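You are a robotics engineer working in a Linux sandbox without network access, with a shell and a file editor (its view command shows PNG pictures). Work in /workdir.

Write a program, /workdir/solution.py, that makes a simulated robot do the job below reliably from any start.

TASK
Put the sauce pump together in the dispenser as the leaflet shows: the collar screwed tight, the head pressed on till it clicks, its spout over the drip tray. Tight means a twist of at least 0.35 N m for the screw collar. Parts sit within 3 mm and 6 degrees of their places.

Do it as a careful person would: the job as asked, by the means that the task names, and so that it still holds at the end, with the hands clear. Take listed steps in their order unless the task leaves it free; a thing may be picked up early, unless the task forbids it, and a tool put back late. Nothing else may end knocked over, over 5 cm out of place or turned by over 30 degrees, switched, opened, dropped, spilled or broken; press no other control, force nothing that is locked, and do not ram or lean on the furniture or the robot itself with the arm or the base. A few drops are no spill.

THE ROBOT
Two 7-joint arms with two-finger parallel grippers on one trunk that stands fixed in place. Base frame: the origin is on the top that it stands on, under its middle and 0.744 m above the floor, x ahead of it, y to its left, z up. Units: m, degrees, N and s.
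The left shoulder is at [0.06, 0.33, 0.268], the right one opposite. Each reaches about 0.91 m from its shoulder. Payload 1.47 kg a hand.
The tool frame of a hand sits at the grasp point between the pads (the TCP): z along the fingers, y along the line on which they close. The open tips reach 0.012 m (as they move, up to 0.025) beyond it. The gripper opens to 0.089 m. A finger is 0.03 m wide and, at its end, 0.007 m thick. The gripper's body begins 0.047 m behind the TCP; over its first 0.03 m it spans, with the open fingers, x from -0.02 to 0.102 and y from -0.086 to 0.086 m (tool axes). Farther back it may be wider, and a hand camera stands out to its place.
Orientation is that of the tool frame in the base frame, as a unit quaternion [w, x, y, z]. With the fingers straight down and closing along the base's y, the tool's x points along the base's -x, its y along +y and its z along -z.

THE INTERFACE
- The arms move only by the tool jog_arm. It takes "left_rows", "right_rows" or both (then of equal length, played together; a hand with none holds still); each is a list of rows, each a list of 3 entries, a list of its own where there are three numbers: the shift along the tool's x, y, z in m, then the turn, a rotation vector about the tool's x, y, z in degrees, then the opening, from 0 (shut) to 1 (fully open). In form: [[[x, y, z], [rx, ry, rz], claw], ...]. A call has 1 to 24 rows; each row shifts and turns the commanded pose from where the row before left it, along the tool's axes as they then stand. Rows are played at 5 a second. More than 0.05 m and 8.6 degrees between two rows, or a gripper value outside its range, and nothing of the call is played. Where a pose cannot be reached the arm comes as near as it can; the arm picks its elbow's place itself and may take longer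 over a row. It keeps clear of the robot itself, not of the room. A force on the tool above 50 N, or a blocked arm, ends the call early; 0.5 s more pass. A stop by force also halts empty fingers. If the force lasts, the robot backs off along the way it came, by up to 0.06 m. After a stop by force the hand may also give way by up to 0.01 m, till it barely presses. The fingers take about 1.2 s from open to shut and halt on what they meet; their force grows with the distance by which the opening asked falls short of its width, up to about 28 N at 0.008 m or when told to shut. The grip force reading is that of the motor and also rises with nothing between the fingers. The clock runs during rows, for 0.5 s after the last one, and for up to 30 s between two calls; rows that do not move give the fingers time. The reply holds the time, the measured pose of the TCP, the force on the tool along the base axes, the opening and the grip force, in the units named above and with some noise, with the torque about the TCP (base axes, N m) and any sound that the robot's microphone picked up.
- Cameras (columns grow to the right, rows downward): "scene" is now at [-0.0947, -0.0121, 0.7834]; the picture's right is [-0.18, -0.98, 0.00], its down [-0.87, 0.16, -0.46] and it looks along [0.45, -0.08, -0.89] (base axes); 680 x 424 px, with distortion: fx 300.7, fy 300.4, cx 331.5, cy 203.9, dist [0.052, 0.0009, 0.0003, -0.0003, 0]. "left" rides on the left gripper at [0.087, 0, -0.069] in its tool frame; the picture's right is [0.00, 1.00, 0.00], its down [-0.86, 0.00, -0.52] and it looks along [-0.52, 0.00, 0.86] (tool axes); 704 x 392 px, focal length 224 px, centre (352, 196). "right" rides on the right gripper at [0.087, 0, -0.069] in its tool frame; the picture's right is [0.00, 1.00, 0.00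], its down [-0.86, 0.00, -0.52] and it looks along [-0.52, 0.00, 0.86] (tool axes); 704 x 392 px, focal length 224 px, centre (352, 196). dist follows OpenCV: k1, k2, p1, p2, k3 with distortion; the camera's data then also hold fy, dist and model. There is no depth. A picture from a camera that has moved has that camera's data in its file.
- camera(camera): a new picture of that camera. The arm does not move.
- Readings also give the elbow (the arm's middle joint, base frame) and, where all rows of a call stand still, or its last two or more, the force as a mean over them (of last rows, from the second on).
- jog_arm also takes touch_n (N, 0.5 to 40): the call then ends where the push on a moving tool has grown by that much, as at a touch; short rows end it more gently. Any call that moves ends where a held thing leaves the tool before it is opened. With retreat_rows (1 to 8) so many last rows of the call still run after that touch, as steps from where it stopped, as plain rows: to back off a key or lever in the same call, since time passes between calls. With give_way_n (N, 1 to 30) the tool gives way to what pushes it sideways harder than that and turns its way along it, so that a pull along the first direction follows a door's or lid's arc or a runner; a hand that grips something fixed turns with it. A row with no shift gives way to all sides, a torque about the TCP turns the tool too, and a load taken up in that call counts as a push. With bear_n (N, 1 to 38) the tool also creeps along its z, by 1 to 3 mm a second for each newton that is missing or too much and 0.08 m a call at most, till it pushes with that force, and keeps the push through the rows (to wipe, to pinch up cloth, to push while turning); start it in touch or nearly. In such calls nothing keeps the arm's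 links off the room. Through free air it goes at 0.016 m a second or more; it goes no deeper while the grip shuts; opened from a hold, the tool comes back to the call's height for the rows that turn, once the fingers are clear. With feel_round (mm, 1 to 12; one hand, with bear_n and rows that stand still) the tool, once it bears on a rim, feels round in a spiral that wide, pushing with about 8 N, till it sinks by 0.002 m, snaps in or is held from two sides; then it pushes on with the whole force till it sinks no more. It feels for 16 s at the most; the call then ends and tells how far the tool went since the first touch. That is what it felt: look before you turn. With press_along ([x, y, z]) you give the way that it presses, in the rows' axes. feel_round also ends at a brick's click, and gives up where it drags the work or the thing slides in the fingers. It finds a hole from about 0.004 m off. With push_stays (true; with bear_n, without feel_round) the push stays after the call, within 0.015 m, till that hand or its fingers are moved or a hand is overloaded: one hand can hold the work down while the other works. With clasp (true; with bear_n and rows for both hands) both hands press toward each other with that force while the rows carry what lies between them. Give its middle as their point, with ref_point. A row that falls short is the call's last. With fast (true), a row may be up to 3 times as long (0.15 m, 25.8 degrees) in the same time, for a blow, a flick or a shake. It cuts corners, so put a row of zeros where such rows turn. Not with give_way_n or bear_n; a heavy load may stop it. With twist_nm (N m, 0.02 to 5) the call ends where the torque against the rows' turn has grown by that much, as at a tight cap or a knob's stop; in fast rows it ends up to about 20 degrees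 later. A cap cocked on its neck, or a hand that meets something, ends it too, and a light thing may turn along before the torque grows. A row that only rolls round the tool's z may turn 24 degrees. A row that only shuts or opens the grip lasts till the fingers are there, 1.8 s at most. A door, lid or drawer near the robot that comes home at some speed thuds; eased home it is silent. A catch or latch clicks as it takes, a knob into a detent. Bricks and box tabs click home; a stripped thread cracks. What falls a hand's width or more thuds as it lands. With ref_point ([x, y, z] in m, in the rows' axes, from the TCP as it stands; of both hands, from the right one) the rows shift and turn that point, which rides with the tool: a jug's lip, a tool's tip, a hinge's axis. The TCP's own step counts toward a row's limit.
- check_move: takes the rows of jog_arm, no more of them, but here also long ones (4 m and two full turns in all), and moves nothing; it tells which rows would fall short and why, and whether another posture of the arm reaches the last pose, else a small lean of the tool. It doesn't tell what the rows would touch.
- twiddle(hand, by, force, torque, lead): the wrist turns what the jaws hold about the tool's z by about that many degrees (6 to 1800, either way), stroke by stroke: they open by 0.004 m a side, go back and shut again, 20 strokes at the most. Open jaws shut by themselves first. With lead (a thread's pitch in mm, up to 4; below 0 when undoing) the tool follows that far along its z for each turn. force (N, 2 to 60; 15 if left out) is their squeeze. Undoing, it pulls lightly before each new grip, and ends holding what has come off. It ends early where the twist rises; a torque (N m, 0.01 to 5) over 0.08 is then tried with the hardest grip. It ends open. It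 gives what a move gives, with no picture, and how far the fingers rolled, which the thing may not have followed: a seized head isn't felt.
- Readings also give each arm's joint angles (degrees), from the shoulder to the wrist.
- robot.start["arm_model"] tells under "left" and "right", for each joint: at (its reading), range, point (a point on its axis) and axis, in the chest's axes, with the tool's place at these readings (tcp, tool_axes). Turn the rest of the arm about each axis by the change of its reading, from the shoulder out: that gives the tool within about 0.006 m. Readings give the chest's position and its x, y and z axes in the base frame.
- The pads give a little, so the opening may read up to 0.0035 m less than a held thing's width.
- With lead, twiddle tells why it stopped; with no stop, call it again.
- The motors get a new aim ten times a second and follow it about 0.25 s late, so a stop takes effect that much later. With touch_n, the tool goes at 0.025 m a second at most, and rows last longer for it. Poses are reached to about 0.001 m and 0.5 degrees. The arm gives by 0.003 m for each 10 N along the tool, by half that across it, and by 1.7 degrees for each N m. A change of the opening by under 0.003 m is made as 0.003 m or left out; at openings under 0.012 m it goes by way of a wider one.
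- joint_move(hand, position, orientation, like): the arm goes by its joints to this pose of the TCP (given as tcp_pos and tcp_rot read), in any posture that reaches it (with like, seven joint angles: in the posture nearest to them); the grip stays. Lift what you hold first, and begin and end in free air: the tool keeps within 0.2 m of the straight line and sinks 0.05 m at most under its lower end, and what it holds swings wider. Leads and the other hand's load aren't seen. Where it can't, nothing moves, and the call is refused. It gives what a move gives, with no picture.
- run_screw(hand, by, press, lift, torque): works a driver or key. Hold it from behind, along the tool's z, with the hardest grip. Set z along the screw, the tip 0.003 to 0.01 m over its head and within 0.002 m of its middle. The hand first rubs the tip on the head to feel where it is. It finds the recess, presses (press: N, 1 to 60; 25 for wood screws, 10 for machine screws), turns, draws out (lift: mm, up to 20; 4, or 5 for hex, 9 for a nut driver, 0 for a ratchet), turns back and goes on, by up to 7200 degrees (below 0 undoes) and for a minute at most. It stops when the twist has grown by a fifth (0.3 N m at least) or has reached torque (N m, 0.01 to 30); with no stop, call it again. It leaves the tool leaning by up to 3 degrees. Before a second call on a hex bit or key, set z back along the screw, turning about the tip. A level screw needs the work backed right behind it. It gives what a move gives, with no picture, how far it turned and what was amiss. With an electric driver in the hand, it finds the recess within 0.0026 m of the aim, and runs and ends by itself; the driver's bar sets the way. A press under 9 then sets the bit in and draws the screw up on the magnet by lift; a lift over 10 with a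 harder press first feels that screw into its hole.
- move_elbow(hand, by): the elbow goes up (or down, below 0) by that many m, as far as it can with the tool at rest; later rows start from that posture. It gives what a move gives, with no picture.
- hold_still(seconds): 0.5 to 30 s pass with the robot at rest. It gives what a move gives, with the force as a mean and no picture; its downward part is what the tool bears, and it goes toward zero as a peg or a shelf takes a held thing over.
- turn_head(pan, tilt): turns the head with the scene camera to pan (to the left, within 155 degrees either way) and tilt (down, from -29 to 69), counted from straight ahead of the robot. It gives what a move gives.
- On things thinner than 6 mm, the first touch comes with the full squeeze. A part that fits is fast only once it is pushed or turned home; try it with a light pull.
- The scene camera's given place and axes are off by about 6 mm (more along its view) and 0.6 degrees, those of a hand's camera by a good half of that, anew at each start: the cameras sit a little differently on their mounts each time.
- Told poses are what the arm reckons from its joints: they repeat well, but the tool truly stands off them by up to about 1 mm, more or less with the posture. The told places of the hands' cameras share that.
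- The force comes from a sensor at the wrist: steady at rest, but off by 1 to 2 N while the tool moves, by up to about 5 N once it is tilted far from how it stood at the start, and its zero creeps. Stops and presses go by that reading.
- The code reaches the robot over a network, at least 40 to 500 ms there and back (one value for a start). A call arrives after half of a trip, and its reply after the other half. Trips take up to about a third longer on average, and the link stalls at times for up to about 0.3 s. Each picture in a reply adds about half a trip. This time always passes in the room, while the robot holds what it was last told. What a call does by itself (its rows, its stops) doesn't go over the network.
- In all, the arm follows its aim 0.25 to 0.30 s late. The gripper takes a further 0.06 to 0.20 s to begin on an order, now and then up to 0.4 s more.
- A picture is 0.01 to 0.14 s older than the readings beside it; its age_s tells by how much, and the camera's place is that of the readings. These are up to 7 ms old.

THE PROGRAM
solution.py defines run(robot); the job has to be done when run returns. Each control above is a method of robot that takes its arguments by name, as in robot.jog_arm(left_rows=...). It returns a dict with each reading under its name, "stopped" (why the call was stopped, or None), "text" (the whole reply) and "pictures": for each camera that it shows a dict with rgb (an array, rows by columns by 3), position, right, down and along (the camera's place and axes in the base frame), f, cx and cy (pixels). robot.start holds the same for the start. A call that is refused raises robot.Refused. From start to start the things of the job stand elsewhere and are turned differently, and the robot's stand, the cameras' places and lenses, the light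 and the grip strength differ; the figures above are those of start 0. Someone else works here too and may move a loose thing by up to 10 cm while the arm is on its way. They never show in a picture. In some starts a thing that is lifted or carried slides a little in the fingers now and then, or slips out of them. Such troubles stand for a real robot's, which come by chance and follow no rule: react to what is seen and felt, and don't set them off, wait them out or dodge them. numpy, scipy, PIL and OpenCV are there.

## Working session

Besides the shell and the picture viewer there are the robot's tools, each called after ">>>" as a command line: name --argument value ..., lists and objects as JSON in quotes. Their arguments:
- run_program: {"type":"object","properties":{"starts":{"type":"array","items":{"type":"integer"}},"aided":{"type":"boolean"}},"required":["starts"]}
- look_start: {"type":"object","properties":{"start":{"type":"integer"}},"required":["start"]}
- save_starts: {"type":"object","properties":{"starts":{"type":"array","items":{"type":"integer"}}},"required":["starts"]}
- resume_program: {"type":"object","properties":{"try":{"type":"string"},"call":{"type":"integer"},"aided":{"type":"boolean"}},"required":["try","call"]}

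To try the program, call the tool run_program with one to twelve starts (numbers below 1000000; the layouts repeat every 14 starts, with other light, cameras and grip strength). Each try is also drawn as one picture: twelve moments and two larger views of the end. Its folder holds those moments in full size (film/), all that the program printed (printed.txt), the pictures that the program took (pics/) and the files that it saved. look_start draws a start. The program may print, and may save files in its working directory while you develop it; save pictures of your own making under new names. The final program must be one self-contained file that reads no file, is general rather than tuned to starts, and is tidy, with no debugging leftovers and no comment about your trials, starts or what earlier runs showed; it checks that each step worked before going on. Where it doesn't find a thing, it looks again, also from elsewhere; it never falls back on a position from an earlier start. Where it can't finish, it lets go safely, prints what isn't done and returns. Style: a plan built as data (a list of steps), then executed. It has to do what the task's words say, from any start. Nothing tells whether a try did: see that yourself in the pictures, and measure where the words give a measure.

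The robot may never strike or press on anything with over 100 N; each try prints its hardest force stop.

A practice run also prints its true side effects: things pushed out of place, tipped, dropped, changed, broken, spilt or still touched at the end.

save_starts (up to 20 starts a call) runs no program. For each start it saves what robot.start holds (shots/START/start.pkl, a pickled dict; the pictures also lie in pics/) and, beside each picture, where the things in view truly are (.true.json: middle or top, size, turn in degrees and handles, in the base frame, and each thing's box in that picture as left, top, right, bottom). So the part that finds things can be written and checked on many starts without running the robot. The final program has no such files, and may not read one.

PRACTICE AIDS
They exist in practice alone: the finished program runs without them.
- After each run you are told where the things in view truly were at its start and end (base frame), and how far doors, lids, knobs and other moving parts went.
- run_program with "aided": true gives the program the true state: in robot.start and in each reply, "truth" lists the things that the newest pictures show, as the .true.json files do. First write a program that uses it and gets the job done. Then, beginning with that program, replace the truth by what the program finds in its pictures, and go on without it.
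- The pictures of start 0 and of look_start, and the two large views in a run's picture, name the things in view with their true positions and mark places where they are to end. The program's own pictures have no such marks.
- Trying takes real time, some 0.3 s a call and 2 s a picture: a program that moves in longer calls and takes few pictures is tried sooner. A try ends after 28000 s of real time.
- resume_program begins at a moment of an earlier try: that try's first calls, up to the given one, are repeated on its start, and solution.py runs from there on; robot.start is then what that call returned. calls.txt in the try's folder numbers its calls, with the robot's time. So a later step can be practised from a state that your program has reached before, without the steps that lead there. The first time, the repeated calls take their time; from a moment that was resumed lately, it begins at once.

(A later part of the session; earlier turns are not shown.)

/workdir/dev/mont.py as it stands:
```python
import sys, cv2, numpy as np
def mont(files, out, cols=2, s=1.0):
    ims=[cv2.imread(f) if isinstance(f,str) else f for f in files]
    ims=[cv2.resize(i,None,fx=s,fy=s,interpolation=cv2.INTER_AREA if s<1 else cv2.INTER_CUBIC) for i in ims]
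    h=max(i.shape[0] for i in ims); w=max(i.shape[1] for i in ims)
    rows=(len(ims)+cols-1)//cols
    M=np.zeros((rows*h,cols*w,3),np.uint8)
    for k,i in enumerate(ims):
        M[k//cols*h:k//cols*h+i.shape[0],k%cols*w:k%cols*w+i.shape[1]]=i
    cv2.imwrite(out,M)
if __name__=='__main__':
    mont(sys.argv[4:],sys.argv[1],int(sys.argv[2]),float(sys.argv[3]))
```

```bash
cd /workdir && cat src/50_room.py src/60_motion.py src/70_errands.py
```

```text
# ---------------------------------------------------------------- the room

CAN = Shape("can", DISPENSER.solids[2:], DISPENSER.rims)
NEIGHBOURS_HEIGHT = 0.33


class Room:
    """What is known of the counter and of the things on it."""

    def __init__(self, dispenser, bases):
        self.dispenser = dispenser
        self.leaflet = self.stand = None
        self.footplates = [Thing(FOOTPLATE, shift(base)) for base in bases]
        self.loose, self.fitted = {}, {}  # the parts on the counter, and those in the dispenser

    @property
    def top(self):
        return self.dispenser.pose[2, 3] - 0.003

    @property
    def clutter(self):
        """How high above the counter a part may stand, seen or not."""
        return 0.008 + (PLUNGER if BARREL in self.fitted else BARREL).height

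    @property
    def furniture(self):
        things = [self.dispenser, *self.footplates]
        things += [Thing(TENT, self.leaflet.pose)] if self.leaflet else []
        return things + ([self.stand] if self.stand else [])

    @property
    def things(self):
        return [*self.furniture, *self.fitted.values(), *self.loose.values()]

    def cells(self, step, border=0.0):
        """Points that cover the counter."""
        xs, ys = (span(low + border, high - border, step) for low, high in (DEPTH, LENGTH))
        return carry(self.dispenser.pose, grid(xs, ys, [-0.003]))

    def floor(self, point):
        """The height of what a small thing at this place would rest on."""
        heights = [self.top]
        for thing in self.furniture:
            for solid in thing.shape.solids:
                level = np.r_[thing.local(point)[:2], solid.middle[2]]
                if solid.colour == FLOOR and solid.distance(level) < 0:
                    heights.append(thing.pose[2, 3] + min(solid.corners[:, 2].max(), 0.006))
        return max(heights)

    def distance(self, points, skip=()):
        """Distance from the things, from the wall and from what may stand beyond the counter's ends."""
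        x, y, z = np.moveaxis(self.dispenser.local(points), -1, 0)
        beyond = np.maximum(LENGTH[1] + 0.05 - abs(y), z - NEIGHBOURS_HEIGHT)
        distances = [thing.distance(points) for thing in self.things if thing.shape not in skip]
        return np.min([x - DEPTH[0] - 0.012, beyond, *distances], axis=0)


def find_dispenser(view):
    """The best guess at the dispenser in a wide view, and its support."""
    tiles = [Thing(CAN, shift(place)) for place in grid(span(-.2, .9, .1), span(-.8, .8, .1), [0])]
    cans = [search([tile], [view], patch(0.048, 0.004)) for tile in tiles if view.shows(tile.middle)]
    fits = []
    for can, _ in sorted(cans, key=lambda entry: -entry[1])[:8]:
        turned = [Thing(DISPENSER, can.pose @ turn(Z, angle)) for angle in range(0, 360, 6)]
        dispenser, _ = search(turned, [view], patch(0.003, 0.003))
        dispenser = align(dispenser, [view], slack(.01, .01, .0003, rz=5))
        fits.append((dispenser, support(dispenser, [view])[0]))
    return max(fits, key=lambda entry: entry[1], default=(None, 0))


def find_leaflet(room, views):
    """The leaflet, as the pale card behind the dispenser, and its support."""
    behind = room.dispenser.pose @ shift((-0.28, 0, -0.003))
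    turned = [Thing(LEAFLET, behind @ turn(Z, 90 + angle)) for angle in span(-40, 40, 2.5)]
    offsets = grid(span(-.15, .15, .0075), span(-.24, .24, .0075), [0]) @ behind[:3, :3].T
    return refit(search(turned, views, offsets, pallor)[0], views, pallor)


def find_stand(room, views):
    """The drying stand, as the blue thing on the counter, and its support."""
    places, blue = room.cells(0.006) + 0.006 * Z, []
    for view in views:
        red, _, deep = np.log(view.rgb[view.index(places)] + 6.0).T
        shown = view.shows(places)
        blue.append(places[shown & (deep - red > 0.45) & (deep - np.median(deep[shown]) > 0.3)])
    blue = np.vstack(blue)
    if len(blue) < 50:
        return None, 0
    middle = np.r_[np.median(blue, axis=0)[:2], room.top]
    turned = [Thing(STAND, shift(middle) @ turn(Z, angle)) for angle in range(0, 360, 4)]
    return refit(search(turned, views, patch(0.06, 0.004))[0], views)


def refit(thing, views, measure=support):
    """A piece of furniture fitted to the views from near its pose, and its support."""
    turned = [Thing(thing.shape, thing.pose @ turn(Z, angle)) for angle in span(-3, 3, 1)]
    thing, _ = search(turned, views, patch(0.03, 0.003), measure)
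    thing = align(thing, views, slack(.003, .003, .001, rz=1))
    return thing, measure(thing, views)[0]
# ---------------------------------------------------------------- moving the hands

ROUTE_MARGIN = 0.02
JOINT_LEVERS = np.array([1, 1, 0.7, 0.7, 0.5, 0.4, 0.2])  # how much each joint sweeps


def sweep(one, other):
    return np.linalg.norm((one - other) * JOINT_LEVERS, axis=-1)


def between(one, other, step):
    return np.linspace(one, other, int(np.ceil(sweep(one, other) / step)) + 1)


def upright_postures(rolls):
    """A lattice of postures with the tool pointing down."""
    base, shoulder, elbow, roll = grid(span(-160, 160, 20), span(-50, 30, 20), span(50, 130, 20), rolls).T
    return np.c_[base, shoulder, 0 * base, elbow, 0 * base, 180 - shoulder - elbow, roll]


class Hand(Arm):
    """One arm with its gripper and camera."""

    def __init__(self, rig, name):
        start = rig.reply
        super().__init__(start["arm_model"][name], np.array(start["chest position"]))
        self.rig, self.name = rig, name
        self.claw = min(1.0, self.width / FULL_OPENING)
        self.load = None  # the part that is held, in the tool frame
        self.mount = Mount(inverse(self.pose) @ told_pose(start["pictures"][name]))
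        self.calibrated = False

    def reading(self, key):
        return np.array(self.rig.reply[f"{self.name}_{key}"], float)

    @property
    def posture(self):
        return self.reading("joint angles")

    @property
    def width(self):
        return float(self.reading("gripper_width"))

    @property
    def pose(self):
        rotation = Rotation.from_quat(np.roll(self.reading("tcp_rot"), -1))
        return frame(rotation.as_matrix(), self.reading("tcp_pos"))

    @property
    def bulk(self):
        return self.balls(self.posture, self.width)[0]

    @property
    def other(self):
        return next(hand for hand in self.rig.hands if hand is not self)

    def room_to_spare(self, postures, width, load=None, level=None, alone=False):
        """For each posture and ball, the gap beyond its margin to the nearest obstacle.

        Given a level, the hand has to stay that far above the counter.  Alone, the other
        arm is taken to have made way.
        """
        room = self.rig.room
        carried = filling(load.shape) if load else np.zeros((0, 4))
        if load:
            carried[:, :3] = carry(load.pose, carried[:, :3])
        balls, links, margins = self.balls(postures, width, carried)
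        gap = room.distance(balls[..., :3]) - balls[..., 3]
        height = balls[..., 2] - balls[..., 3] - room.top
        if level is None:
            height[:, margins <= FINGER_MARGIN] = 1
        height[:, links > 1] -= level or 0
        robot = np.vstack([MAST_BALLS, HEAD_BALL, self.other.column if alone else self.other.bulk])
        gap = np.minimum.reduce([gap, height, gaps(balls, robot)])
        for far, near in ((links == TOOL, links <= 3), ((links > 4) & (links < TOOL), links <= 2)):
            gap[:, far] = np.minimum(gap[:, far], gaps(balls[:, far], balls[:, near]))
        return (gap - margins)[:, links > 0]

    def cost(self, postures, width, **conditions):
        """How awkward and how cramped postures are; infinite where they would touch."""
        spare = self.room_to_spare(postures, width, alone=True, **conditions)
        cramp = np.sqrt(np.exp(-np.maximum(spare, 0) / 0.005).sum(1))
        return np.where(spare.min(1) > 0, self.strain(postures) + cramp, np.inf)

    def approaches(self, poses, lift, width):
        """For each tool pose, the cost of coming down the lift to it, and the posture to start in."""
        postures, which = self.postures(poses)
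        costs = np.zeros(len(which))
        for share in (0, 0.2, 0.5, 1):
            if len(which):
                postures, reached = self.solve(shift(share * lift) @ poses[which], postures, rounds=5)
                costs += np.where(reached, self.cost(postures, width), np.inf) / 4
                postures, which, costs = (a[np.isfinite(costs)] for a in (postures, which, costs))
        best, starts = np.full(len(poses), np.inf), np.zeros((len(poses), 7))
        order = np.argsort(-costs)
        best[which[order]], starts[which[order]] = costs[order], postures[order]
        return best, starts

    def route(self, goal):
        """Postures that lead to the goal with straight, free ways between them."""
        ends = np.array([self.posture, goal])
        level = self.rig.room.clutter if self.load is None else 0.02

        def spare(postures):
            return self.room_to_spare(postures, self.width, self.load, level).min(1)

        def free(postures):
            allowed = at_ends - 0.003 + 0.0004 * sweep(postures[:, None], ends)
            return spare(postures) >= np.minimum(allowed.min(1), ROUTE_MARGIN)

        def passable(one, other):
            return free(between(one, other, 2)).all()

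        at_ends = spare(ends)
        if passable(*ends):
            return [goal]
        steps = grid((-.08, 0, .08), (-.08, 0, .08), (0.03, 0.1, 0.2))
        nearby = [self.solve(shift(steps) @ self.tool(end), np.tile(end, (len(steps), 1)))[0]
                  for end in ends]
        nodes = np.vstack([*nearby, upright_postures(np.r_[ends[:, 6], -120, 0, 120])])
        nodes = nodes[np.isfinite(self.strain(nodes))]
        nodes = np.vstack([ends, nodes[free(nodes)]])
        lengths = sweep(nodes[:, None], nodes) + 5
        close = lengths <= np.sort(lengths)[:, min(30, len(nodes) - 1), None]
        close[:2] = True
        lengths *= close | close.T
        proven = set()
        for _ in range(400):
            total, before = dijkstra(lengths ** 1.3, indices=1, return_predecessors=True)
            if not np.isfinite(total[0]):
                break
            path = [0]
            while path[-1] != 1:
                path.append(before[path[-1]])
            for a, b in set(zip(path, path[1:])) - proven:
                if not passable(nodes[a], nodes[b]):
                    lengths[a, b] = lengths[b, a] = 0
                    break
                proven.add((a, b))
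            else:
                for k in reversed(range(1, len(path) - 1)):
                    if passable(nodes[path[k - 1]], nodes[path[k + 1]]):
                        del path[k]
                return nodes[path[1:]]
        raise Setback(f"there is no free way for the {self.name} arm")

    def travel(self, goal):
        """Goes to a posture through free air."""
        for corner in self.route(goal):
            for posture in between(self.posture, corner, 40)[1:]:
                pose = self.tool(posture)
                quaternion = np.roll(Rotation.from_matrix(pose[:3, :3]).as_quat(), 1)
                stopped = self.rig.call("joint_move", hand=self.name, position=pose[:3, 3].tolist(),
                                        orientation=quaternion.tolist(), like=posture.tolist())
                print("   travel", self.name, posture.round(), (self.posture - posture).round(1), stopped)  #dbg
                if stopped:
                    raise Setback(f"the {self.name} arm was stopped on its way: {stopped}")

    def make_way(self, postures, width):
        """Moves aside, if need be, for the other arm to go through the given postures."""
        other = self.other
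        way = np.vstack([between(a, b, 15) for a, b in zip([other.posture, *postures], postures)])
        taken = np.vstack(other.balls(np.vstack([way, postures]), width)[0])
        taken = taken[np.unique(np.rint(taken / 0.03), axis=0, return_index=True)[1]]
        options = np.vstack([self.posture, upright_postures([np.clip(self.posture[6], -140, 140)])])
        options = options[np.r_[True, np.isfinite(self.strain(options[1:]))]]
        balls, links, _ = self.balls(options, self.width)
        apart = np.array([gaps(entry[links > 0], taken) for entry in balls])
        spare = self.room_to_spare(options, self.width, level=0.25).min(1)
        cost = np.exp(-np.maximum(apart, -0.02) / 0.03).sum(1) + 0.004 * sweep(options, self.posture)
        cost[1:] += np.where(spare[1:] > ROUTE_MARGIN, 0.5, np.inf)
        for choice in np.argsort(cost)[:4]:
            if choice == 0:
                return
            try:
                return self.travel(options[choice])
            except Setback as setback:
                print(f"Parking the {self.name} arm: {setback}.")

    def visit(self, *postures):
        """Goes to the first of the postures, once the other arm has made way for all of them."""
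        self.other.make_way(np.array(postures), self.width)
        self.travel(postures[0])

    def play(self, motions, **stops):
        """Moves the tool by steps given in its own frame; tells why it stopped early, if it did."""
        rows = [[motion[:3, 3].tolist(),
                 Rotation.from_matrix(motion[:3, :3]).as_rotvec(degrees=True).tolist(), self.claw]
                for motion in motions]
        for first in range(0, len(rows), 24):
            stopped = self.rig.call("jog_arm", **{f"{self.name}_rows": rows[first:first + 24]}, **stops)
            if stopped:
                return stopped
        return None

    def glide(self, goal, pace=0.025, **stops):
        """Moves the tool in a straight line, by pace a row; tells why it stopped early, if it did."""
        motion = inverse(self.pose) @ goal
        step = np.r_[motion[:3, 3], Rotation.from_matrix(motion[:3, :3]).as_rotvec()]
        count = int(max(np.linalg.norm(step[:3]) / pace, np.linalg.norm(step[3:]) / 0.1)) + 1
        poses = [twist(step * k / count) for k in range(count + 1)]
        stopped = self.play([inverse(a) @ b for a, b in zip(poses, poses[1:])], **stops)
        print("   glide", (step[:3] * 1000).round(1), "off", ((self.pose - goal)[:3, 3] * 1000).round(1), Rotation.from_matrix(self.pose[:3, :3] @ goal[:3, :3].T).as_rotvec(degrees=True).round(1), "F", self.reading("force"), "q", self.posture.round(), (stopped or "")[:60], self.rig.reply.get("heard", ""))  #dbg
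        return stopped

    def rise(self, height, pace=0.025):
        return self.glide(shift(height * Z) @ self.pose, pace)

    def open_to(self, width):
        """Sets the opening; at none the fingers grip."""
        self.claw = min(1.0, width / FULL_OPENING)
        self.play([np.eye(4)])
        if width:
            self.load = None

    def look(self):
        """A picture from the hand's camera."""
        picture = self.rig.robot.camera(camera=self.name)["pictures"][self.name]
        balls = np.vstack([MAST_BALLS, self.other.bulk, self.balls(self.posture, self.width)[0]])
        balls[:, 3] += np.where(balls[:, 3] > 0.015, 0.006, 0.0007)
        balls = balls[np.linalg.norm(balls[:, :3] - picture["position"], axis=1) > 0.045]
        view = View(picture, self.pose, self.mount, balls, self.width)
        record(self, view, picture)  #dbg
        return view


class Rig:
    """The robot, its last reply, and what it has learnt of the room."""

    def __init__(self, robot):
        self.robot, self.reply = robot, robot.start
        self.hands = [Hand(self, name) for name in ("left", "right")]
        self.room = None
        self.sounds = []

    def call(self, control, **arguments):
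        """Works a control; tells why it stopped early, if it did."""
        try:
            self.reply = getattr(self.robot, control)(**arguments)
        except self.robot.Refused as refusal:
            return f"refused: {refusal}"
        if self.reply.get("heard"):
            self.sounds.append(str(self.reply["heard"]))
        return self.reply["stopped"]

    def overview(self):
        """A picture from the scene camera."""
        picture = self.robot.camera(camera="scene")["pictures"]["scene"]
        balls = np.vstack([MAST_BALLS[MAST_BALLS[:, 2] < 0.6], *(hand.bulk for hand in self.hands)])
        return View(picture, told_pose(picture), Mount(np.eye(4)), balls + (0, 0, 0, 0.008))
# ---------------------------------------------------------------- choosing grasps

FINGER_PLAY = 0.014  # how much wider than a part the fingers come down
SPINS = span(0, 345, 15)
LIFT = 0.1


@dataclass(frozen=True)
class Part:
    """How a part is held and where it goes.  Heights are above the dispenser's plate."""
    shape: Shape
    width: float  # where it is gripped
    depth: float  # how far the fingertips go below its top
    entry: float  # the height of its foot where it meets the pump
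    seat: float  # the height of its foot when it is in place
    ledge: float  # the height of what is then under the fingertips
    tilt: float  # how far the fingers may slant when they put it in

    @property
    def opening(self):
        return self.width + FINGER_PLAY

    def seated(self, room, rise=0.0):
        return Thing(self.shape, room.dispenser.pose @ shift((self.seat + rise) * Z))

    def grasp(self, spin, tilt, lying=False):
        """The tool's pose in the part's frame, and how far the fingertips stay above its foot."""
        side, angle = (1 if tilt >= 0 else -1), np.radians(abs(tilt))
        aside, depth = min(0.015 * np.cos(angle), 0.002 / max(np.tan(angle), 1e-6)), self.depth
        if lying:
            more = max(0, 0.03 * np.cos(angle) - self.width / 2 + 0.0015 - aside)
            aside, depth = aside + more, depth + more * np.tan(angle)
        corner = shift((side * aside, 0, self.shape.height - depth))
        pad = shift((side * 0.015, 0, -fingertip(self.width)))
        return turn(Z, spin) @ corner @ DOWN @ turn(Y, tilt) @ pad, self.shape.height - depth


@dataclass
class Errand:
    """One hand's way of taking a part from where it is to a place."""
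    cost: float
    hand: Hand
    thing: Thing
    grasp: np.ndarray  # the tool in the part's frame
    lift: np.ndarray  # from the grasp to where the hand hovers
    departure: np.ndarray  # the posture in which it hovers there
    place: np.ndarray  # the part's pose where it is let go
    arrival: np.ndarray  # the posture in which it hovers over that


def way_out(room, thing):
    """The lift, as upright as may be, on which a part keeps clear of what is round it."""
    balls = filling(thing.shape)
    balls[:, :3] = carry(thing.pose, balls[:, :3])
    robot = np.vstack([MAST_BALLS, *(plate.pose[:, 3] * (1, 1, 0, 0) + capsule(*LINKS[0][1:])
                                     for plate in room.footplates)])
    lifts = patch(0.04, 0.02) + LIFT * Z
    path = balls + np.pad(lifts[:, None, None] * span(0.1, 1, 0.1)[:, None, None], [(0, 0)] * 3 + [(0, 1)])
    gap = np.minimum(room.distance(path[..., :3], [thing.shape]) - path[..., 3], gaps(path, robot))
    cost = np.exp(-gap.min(2) / 0.004).sum(1) + 20 * np.linalg.norm(lifts[:, :2], axis=1)
    return lifts[cost.argmin()]


def blindness(hand, thing, poses):
    """The share of a part that other things hide from the camera of a hand in each pose."""
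    others = [other for other in hand.rig.room.things if other.shape is not thing.shape
              and other.distance(thing.middle[None])[0] < 0.11]
    points = carry(thing.pose, thing.shape.corners[::7])
    eyes = np.repeat((poses @ hand.mount.pose)[:, :3, 3], len(points), axis=0)
    hidden = np.zeros(len(eyes), bool)
    for other in others:
        hidden |= other.hides(np.tile(points, (len(poses), 1)), eyes)
    return hidden.reshape(len(poses), -1).mean(1)


def takings(hand, part, thing, tilt):
    """The ways for a hand to take the part with the fingers at a tilt, as errands with no end yet."""
    lying = lean(thing.pose) > 45
    if lying:
        spins = [heading(-thing.pose[2]) + (180 if tilt > 0 else 0)] if abs(tilt) >= 30 else []
    else:
        spins = SPINS if part.shape is not HEAD else (-20, 0, 20, 160, 180, 200)
    if len(spins) == 0:
        return []
    grasps = np.array([part.grasp(spin, tilt, lying)[0] for spin in spins])
    lift = way_out(hand.rig.room, thing)
    costs, departures = hand.approaches(thing.pose @ grasps, lift, part.opening)
    costs += 3 * blindness(hand, thing, shift(0.03 * Z) @ thing.pose @ grasps) + (tilt / 25) ** 2
    return [Errand(cost + 0.002 * sweep(departure, hand.posture), hand, thing, grasp, lift, departure,
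                   None, None)
            for cost, grasp, departure in zip(costs, grasps, departures) if np.isfinite(cost)]


def completed(errands, part, places, rise):
    """The best of the errands (of one hand and tilt) when they end at one of the places."""
    if not errands:
        return None
    hand, grasps = errands[0].hand, np.array([errand.grasp for errand in errands])
    if part.shape is HEAD:
        places = np.array([[place] * len(errands) for place in places])
        poses = places @ grasps
    else:
        poses = (places[:, None] @ turn(Z, SPINS) @ grasps[0]).reshape(-1, 1, 4, 4)
        places = poses @ inverse(grasps)
    costs, arrivals = hand.approaches(poses.reshape(-1, 4, 4), rise * Z, part.opening)
    arrivals = np.broadcast_to(arrivals.reshape(*poses.shape[:2], 7), (*places.shape[:2], 7))
    costs = (costs.reshape(poses.shape[:2]) + [errand.cost for errand in errands]
             + 0.002 * sweep(arrivals, np.array([errand.departure for errand in errands])))
    best = np.unravel_index(costs.argmin(), costs.shape)
    if not np.isfinite(costs[best]):
        return None
    return replace(errands[best[1]], cost=costs[best], place=places[best], arrival=arrivals[best])


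def best_errand(rig, part, thing, ending, steepest):
    """The cheapest errand for a part, steeper tilts being tried only while they may pay."""
    things = [thing]
    if lean(thing.pose) > 45 and part.shape in (SPRING, RING):
        things.append(Thing(thing.shape, thing.pose @ shift(thing.shape.height * Z) @ turn(X, 180)))
    best = None
    for tilt in sorted((-60, -45, -30, -20, -10, 0, 10, 20, 30, 45, 60), key=abs):
        if abs(tilt) > steepest or (best and best.cost < 4 + (tilt / 12) ** 2):
            break
        for hand, variant in itertools.product(rig.hands, things):
            errand = completed(takings(hand, part, variant, tilt), part,
                               *ending(part.grasp(0, tilt, lean(thing.pose) > 45)[1]))
            if errand and (best is None or errand.cost < best.cost):
                best = errand
    return best


def errand_to_pump(rig, part, thing):
    """The best way to take the part straight to the dispenser, if there is one."""
    def ending(free_length):
        foot = max(part.seat, part.ledge + 0.0025 - free_length)
        return part.seated(rig.room, foot - part.seat).pose[None], part.entry + 0.03 - foot

    return best_errand(rig, part, thing, ending, part.tilt)


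def errand_to_relay(rig, part, thing):
    """The best way to stand the part on a free spot from which it can go to the dispenser."""
    room = rig.room
    spots = room.cells(0.05, border=0.08)
    raised = np.c_[spots + 0.06 * Z, np.zeros(len(spots))]
    robot = np.vstack([MAST_BALLS, *(hand.column for hand in rig.hands)])
    free = np.minimum(room.distance(spots + 0.01 * Z), gaps(raised, robot) - 0.04) > 0.06
    spots = spots[free]
    reaches = np.array([np.linalg.norm((spots - hand.base)[:, :2], axis=1) for hand in rig.hands])
    costs = abs(reaches - 0.4).max(0) + 0.2 * np.linalg.norm(spots - thing.middle, axis=1)
    for spot in spots[np.argsort(costs)[:24:3]]:
        places = shift(spot) @ turn(Z, span(0, 315, 45) if part.shape is HEAD else [0])
        errand = best_errand(rig, part, thing, lambda _: (places, LIFT), 60)
        if errand and errand_to_pump(rig, part, Thing(part.shape, errand.place)):
            return errand
    return None


PARTS = {part.shape: part for part in (
    Part(BARREL, width=.0384, depth=.011, entry=.11, seat=.0175, ledge=.11, tilt=60),
    Part(BALL, width=.014, depth=.0122, entry=.1245, seat=.049, ledge=.1245, tilt=45),
    Part(SPRING, width=.022, depth=.012, entry=.1245, seat=.064, ledge=.1245, tilt=60),
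    Part(PLUNGER, width=.012, depth=.028, entry=.1245, seat=.106, ledge=.1245, tilt=30),
    Part(COLLAR, width=.0507, depth=.014, entry=.1715, seat=.1, ledge=.0945, tilt=20),
    Part(RING, width=.0243, depth=.011, entry=.1715, seat=.128, ledge=.128, tilt=45),
    Part(HEAD, width=.0359, depth=.012, entry=.1715, seat=.16, ledge=.142, tilt=20))}
```

```bash
cd /workdir && cat dev/build.py dev/tools.py dev/t8.py dev/t9.py
```

```text
import glob,sys,re
def text(debug=True):
    parts=[]
    for f in sorted(glob.glob('/workdir/src/*.py')):
        L=open(f).read().rstrip('\n').split('\n')
        if not debug: L=[l for l in L if not l.rstrip().endswith('#dbg')]
        parts.append('\n'.join(L))
    return '\n\n\n'.join(parts)+'\n'
if __name__=='__main__':
    mode=sys.argv[1] if len(sys.argv)>1 else 'dev'
    if mode=='final': open('/workdir/solution.py','w').write(text(False))
    else:
        t=text(True); open('/workdir/dev/sol.py','w').write(t)
        if mode!='lib': open('/workdir/solution.py','w').write(t+'\n\n'+open('/workdir/dev/tail_%s.py'%mode).read())
import sys,pickle,glob,json,time,os
sys.path.insert(0,'/workdir/dev')
import build; open('/workdir/dev/sol.py','w').write(build.text(True))
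from sol import *
from mont import mont
np.set_printoptions(precision=4,suppress=True,linewidth=170)
def toolpose(L,h):
    w,x,y,z=L[h+'_tcp_rot']; return frame(Rotation.from_quat([x,y,z,w]).as_matrix(),L[h+'_tcp_pos'])
NOMINAL=frame(Rotation.from_matrix(np.array([[0,1,0],[-0.8563,0,-0.5165],[-0.5165,0,0.8563]]).T).as_matrix(),[0.087,0,-0.069])
def oldview(f,h,mount):
    D=pickle.load(open(f,'rb')); L=D['last']
    return View(D['pic'],toolpose(L,h),mount,np.zeros((0,4)),L[h+'_gripper_width'])
def crop(view,things,centre=None,half=50,s=5,gamma=0.75,pts=None,dots=True):
    if centre is None: centre=view.project(things[0].middle)
    if np.isscalar(half): half=(half,half)
    o=np.array(centre)-half; M=np.array([[s,0,-o[0]*s],[0,s,-o[1]*s]],float)
    im=cv2.warpAffine(view.rgb[:,:,::-1].copy(),M,(int(2*half[0]*s),int(2*half[1]*s)),flags=cv2.INTER_CUBIC); im=(255*(im/255.)**gamma).astype(np.uint8)
    P=[] if pts is None else [pts]
    for t in things:
        p,n=view.outline(t); P.append(p[view.shows(p)])
    if dots and P:
        for u in (view.project(np.vstack(P))-o)*s:
            if abs(u).max()<1e4: cv2.circle(im,(int(u[0]*8),int(u[1]*8)),8 if s>1.5 else 5,(255,0,255),-1,cv2.LINE_AA,3)
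    return im
def label(im,t):
    cv2.putText(im,str(t),(3,14),0,0.45,(0,0,0),3); cv2.putText(im,str(t),(3,14),0,0.45,(0,255,255),1); return im
def fmt(T): return (T[:3,3]*1000).round(1).tolist(),Rotation.from_matrix(T[:3,:3]).as_rotvec(degrees=True).round(2).tolist()
NAMES={'pump barrel':BARREL,'valve ball':BALL,'pump spring':SPRING,'pump plunger':PLUNGER,'portion ring':RING,'screw collar':COLLAR,'pump head':HEAD,'drying stand':STAND,'sauce pump leaflet':LEAFLET}
def true_thing(t):
    sh=NAMES[t['name']]; c=np.array(t['centre'],float); yaw=t['yaw']
    if sh is HEAD: yaw-=90; c-=0.0345*turn(Z,yaw)[:3,0]
    if sh is BALL or t['tilt']<20: return Thing(sh,shift(c-Z*sh.height/2)@turn(Z,yaw))
    return Thing(sh,shift(c)@turn(Z,yaw)@turn(Y,90)@shift(-Z*sh.height/2))
def truths(s):
    T={}
    top=None
    for k in [s]+[k for k in SHOTS if k%14==s%14]:
      for c in ('scene','left','right'):
        for t in json.load(open(f'/workdir/shots/{k}/pics/000_{c}.true.json'))['things']:
            if t['name'] in NAMES: T.setdefault(NAMES[t['name']].name,true_thing(t))
    return T
M0=Mount(NOMINAL@twist(np.r_[-.0061,-.0008,-.0018,np.radians([.02,.24,.13])]))
M32=Mount(NOMINAL@twist(np.r_[.0008,.0039,-.0026,np.radians([.14,.21,.08])]))
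def startview(s):
    D=pickle.load(open(f'/workdir/shots/{s}/start.pkl','rb')); arms={h:Arm(D['arm_model'][h],np.array(D['chest position'])) for h in('left','right')}
    balls=np.vstack([MAST_BALLS]+[a.balls(np.array(D[h+'_joint angles']),FULL_OPENING)[0] for h,a in arms.items()])
    p=D['pictures']['scene']; return View(p,told_pose(p),Mount(np.eye(4)),balls+[0,0,0,.008]),arms,D
SHOTS=sorted(int(s) for s in os.listdir('/workdir/shots'))
class FakeRobot:
    class Refused(Exception): pass
    def __init__(s,D): s.start=D; s.state=dict(D); s.n=0
    def joint_move(s,hand,position,orientation,like):
        s.state=dict(s.state); s.state.update({hand+'_joint angles':like,hand+'_tcp_pos':position,hand+'_tcp_rot':orientation,'stopped':None}); s.n+=1; return s.state
def fakerig(s):
    v,arms,D=startview(s); rig=Rig(FakeRobot(D)); T=truths(s); lay=pickle.load(open('/workdir/dev/layouts_raw.pkl','rb'))
    P=np.mean([lay[k] for k in lay if k%14==s%14],0); P=shift([P[0,3],P[1,3],T['leaflet'].pose[2,3]+.003])@turn(Z,heading(P[:3,0]))
    rig.room=room=Room(Thing(DISPENSER,P),[h.base for h in rig.hands]); room.leaflet=T['leaflet']; room.stand=T.get('drying stand') or find_stand(room,[v])[0]
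    room.loose={t.shape:t for t in T.values() if t.shape in PARTS}
    for t in room.loose.values():
        if lean(t.pose)<45: t.pose[2,3]=room.floor(t.pose[:3,3])
    return rig
from tools import *
import io,contextlib
for s in (map(int,sys.argv[1:]) if len(sys.argv)>1 else range(14)):
    rig=fakerig(s); room=rig.room
    print('layout',s,'start spare',[round(h.room_to_spare(h.posture[None],h.width,level=0.1).min(),3) for h in rig.hands])
    for sh,part in PARTS.items():
        if sh not in room.loose: print('  no',sh.name); room.fitted[sh]=part.seated(room); continue
        for k in range(2):
            t0=time.time(); thing=room.loose[sh]; e=errand_to_pump(rig,part,thing); relay=e is None
            if relay: e=errand_to_relay(rig,part,thing)
            if e is None: print('  FAIL',sh.name,thing.middle); break
            t1=time.time(); n=rig.robot.n; h=e.hand; rig.robot.state[h.name+'_gripper_width']=part.opening; rig.reply=rig.robot.state
            try:
              with contextlib.redirect_stdout(io.StringIO()):
                h.visit(e.departure,e.arrival); del room.loose[sh]; h.load=Thing(sh,inverse(e.grasp)); h.travel(e.arrival); h.load=None
            except Setback as x: print('  SETBACK',x); h.load=None
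            print('  %-12s %s %-5s cost %.1f tilt %3.0f'%(sh.name,'RELAY' if relay else '     ',h.name,e.cost,np.degrees(np.arcsin(e.grasp[2,0]))),thing.middle[:2].round(2),e.lift[:2],e.departure.round().astype(int),e.arrival.round().astype(int),'moves',rig.robot.n-n,'%.1f %.1f'%(t1-t0,time.time()-t1),flush=True)
            if not relay: break
            room.loose[sh]=Thing(sh,e.place)
        room.loose.pop(sh,None); room.fitted[sh]=part.seated(room)
from tools import *
import sol
def why(h,goal):
    room=h.rig.room; print('FAILED route',h.name,h.posture.round(),goal.round(),'other',h.other.posture.round(),'load',h.load and h.load.shape.name)
    for q in between(h.posture,goal,12):
        sp=h.room_to_spare(q[None],h.width,h.load,room.clutter if h.load is None else .02)[0]; b,l,m=h.balls(q,h.width); b,l=b[l>0],l[l>0]; k=min(sp.argmin(),len(b)-1)
        print('   ',q.round(),'%.3f'%sp.min(),'link',l[k],b[k].round(3),'room %.3f other %.3f mast %.3f'%(room.distance(b[k:k+1,:3])[0]-b[k,3],gaps(b[k:k+1],h.other.bulk)[0],gaps(b[k:k+1],MAST_BALLS)[0]))
old=Hand.route
def route(h,goal):
    t=time.time()
    try: return old(h,goal)
    except Setback:
        import contextlib
        with contextlib.redirect_stdout(sys.stderr): why(h,goal)
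        raise
Hand.route=route
exec(open('dev/t8.py').read().split('\n',1)[1])
```

```bash
cd /workdir && python - <<'E'
import re
p='src/60_motion.py'; s=open(p).read()
s=s.replace("height[:, links > 1] -= level or 0","height[:, links > 3] -= level or 0")
open(p,'w').write(s)
E
time python dev/t9.py 0 2 12 2>&1 | cut -c1-220
```

```text
layout 0 start spare [np.float64(0.056), np.float64(0.048)]
  barrel             right cost 2.1 tilt  -0 [0.21 0.29] [0. 0.] [76 36  0 68  0 75 56] [ 45 -24   0 136   0  69  60] moves 11 0.3 1.3
  ball               left  cost 3.1 tilt  -0 [ 0.21 -0.12] [0. 0.] [ 71   8   0 124   0  48 -83] [ 59   5   0 119   0  56 -76] moves 7 0.2 0.8
  spring             left  cost 2.0 tilt  -0 [ 0.3  -0.22] [0. 0.] [ 66  28   0  91   0  60 -40] [ 59   4   0 116   0  60 -46] moves 3 0.4 0.9
  plunger            left  cost 1.9 tilt -10 [ 0.2  -0.37] [0. 0.] [ 77  50   0  57   8  67 130] [ 58  11   0 104   2  75  12] moves 4 0.3 0.2
  collar             right cost 2.6 tilt  -0 [ 0.44 -0.43] [0. 0.] [-15  -6   0 141   0  45  41] [ 45 -24   0 139   0  65  45] moves 6 0.3 0.2
  portion ring       left  cost 3.2 tilt  10 [ 0.24 -0.41] [0. 0.] [76 66  0 34 -1 70  6] [ 63   5   0 111 -10  68 112] moves 8 0.3 0.9
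  head               left  cost 1.5 tilt  -0 [ 0.34 -0.31] [0. 0.] [ 66  56   0  48   0  76 -17] [  59    2    0  112    0   66 -106] moves 4 0.2 0.2
layout 2 start spare [np.float64(0.025), np.float64(0.042)]
  barrel             left  cost 2.4 tilt  -0 [ 0.1  -0.22] [0. 0.] [ 58  18  33  99 -10  66 124] [ 42  36  31  65 -18  83  99] moves 6 0.2 0.2
  ball               left  cost 3.4 tilt -10 [ 0.35 -0.14] [0. 0.] [ 59  17  -2 116   8  39 148] [58 32  0 81 11 65 97] moves 5 0.4 1.2
  spring             left  cost 2.4 tilt  -0 [ 0.48 -0.21] [0. 0.] [52 51  0 54  0 75 57] [61 33  0 74  0 73 60] moves 2 0.4 0.1
  plunger            left  cost 2.3 tilt  -0 [ 0.18 -0.29] [0. 0.] [ 56  38  33  80 -22  67  70] [ 41  37  31  72 -18  76  70] moves 5 0.2 1.3
  collar             right cost 2.7 tilt  -0 [ 0.49 -0.34] [0. 0.] [ -1   1   0 133   0  46 104] [ 19 -29   0 143   0  67  95] moves 9 0.3 0.9
  portion ring       right cost 3.0 tilt  -0 [ 0.42 -0.38] [0. 0.] [ -9 -11   0 147   0  44 103] [ 19 -29   0 144   0  65 110] moves 3 0.3 1.0
  head               right cost 1.5 tilt  -0 [ 0.58 -0.45] [0. 0.] [-13  18   0 109   0  53 117] [ 19 -29   0 142   0  67 135] moves 4 0.1 0.2
layout 12 start spare [np.float64(0.005), np.float64(0.035)]
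  barrel             left  cost 2.3 tilt  -0 [ 0.09 -0.  ] [ 0.04 -0.02] [ 53 -22  24 139  10  62  71] [77 29  0 73  0 78 60] moves 8 0.2 0.7
  ball               left  cost 2.4 tilt  -0 [ 0.24 -0.02] [0. 0.] [ 63  -6   0 143   0  43  79] [77 31  0 83  0 66 60] moves 4 0.3 0.2
  spring             left  cost 2.1 tilt  -0 [-0.  -0.2] [0. 0.] [ 97  17   0 109   0  54  90] [77 30  0 80  0 70 75] moves 7 0.2 2.0
  plunger            right cost 3.4 tilt -20 [ 0.05 -0.56] [0. 0.] [-95 -26   0 152   2  74   4] [ 20 -49   0 156   2  93   7] moves 9 0.3 1.1
  collar             right cost 3.5 tilt -20 [ 0.26 -0.56] [0. 0.] [-49  -8   0 140   1  68   1] [ -6 -55  23 152  11  99 -23] moves 6 0.6 2.1
  portion ring       right cost 4.0 tilt -20 [ 0.23 -0.47] [0. 0.] [-42 -23   0 156   2  67   5] [ 20 -50   0 154   2  96   7] moves 5 0.2 1.8
  head               right cost 2.2 tilt -10 [ 0.17 -0.71] [0. 0.] [-76  -1   0 133   6  57  26] [ 23 -61   0 157   1  94   5] moves 7 0.2 1.3
real	0m25.090s
user	0m31.333s
sys	0m1.868s
```

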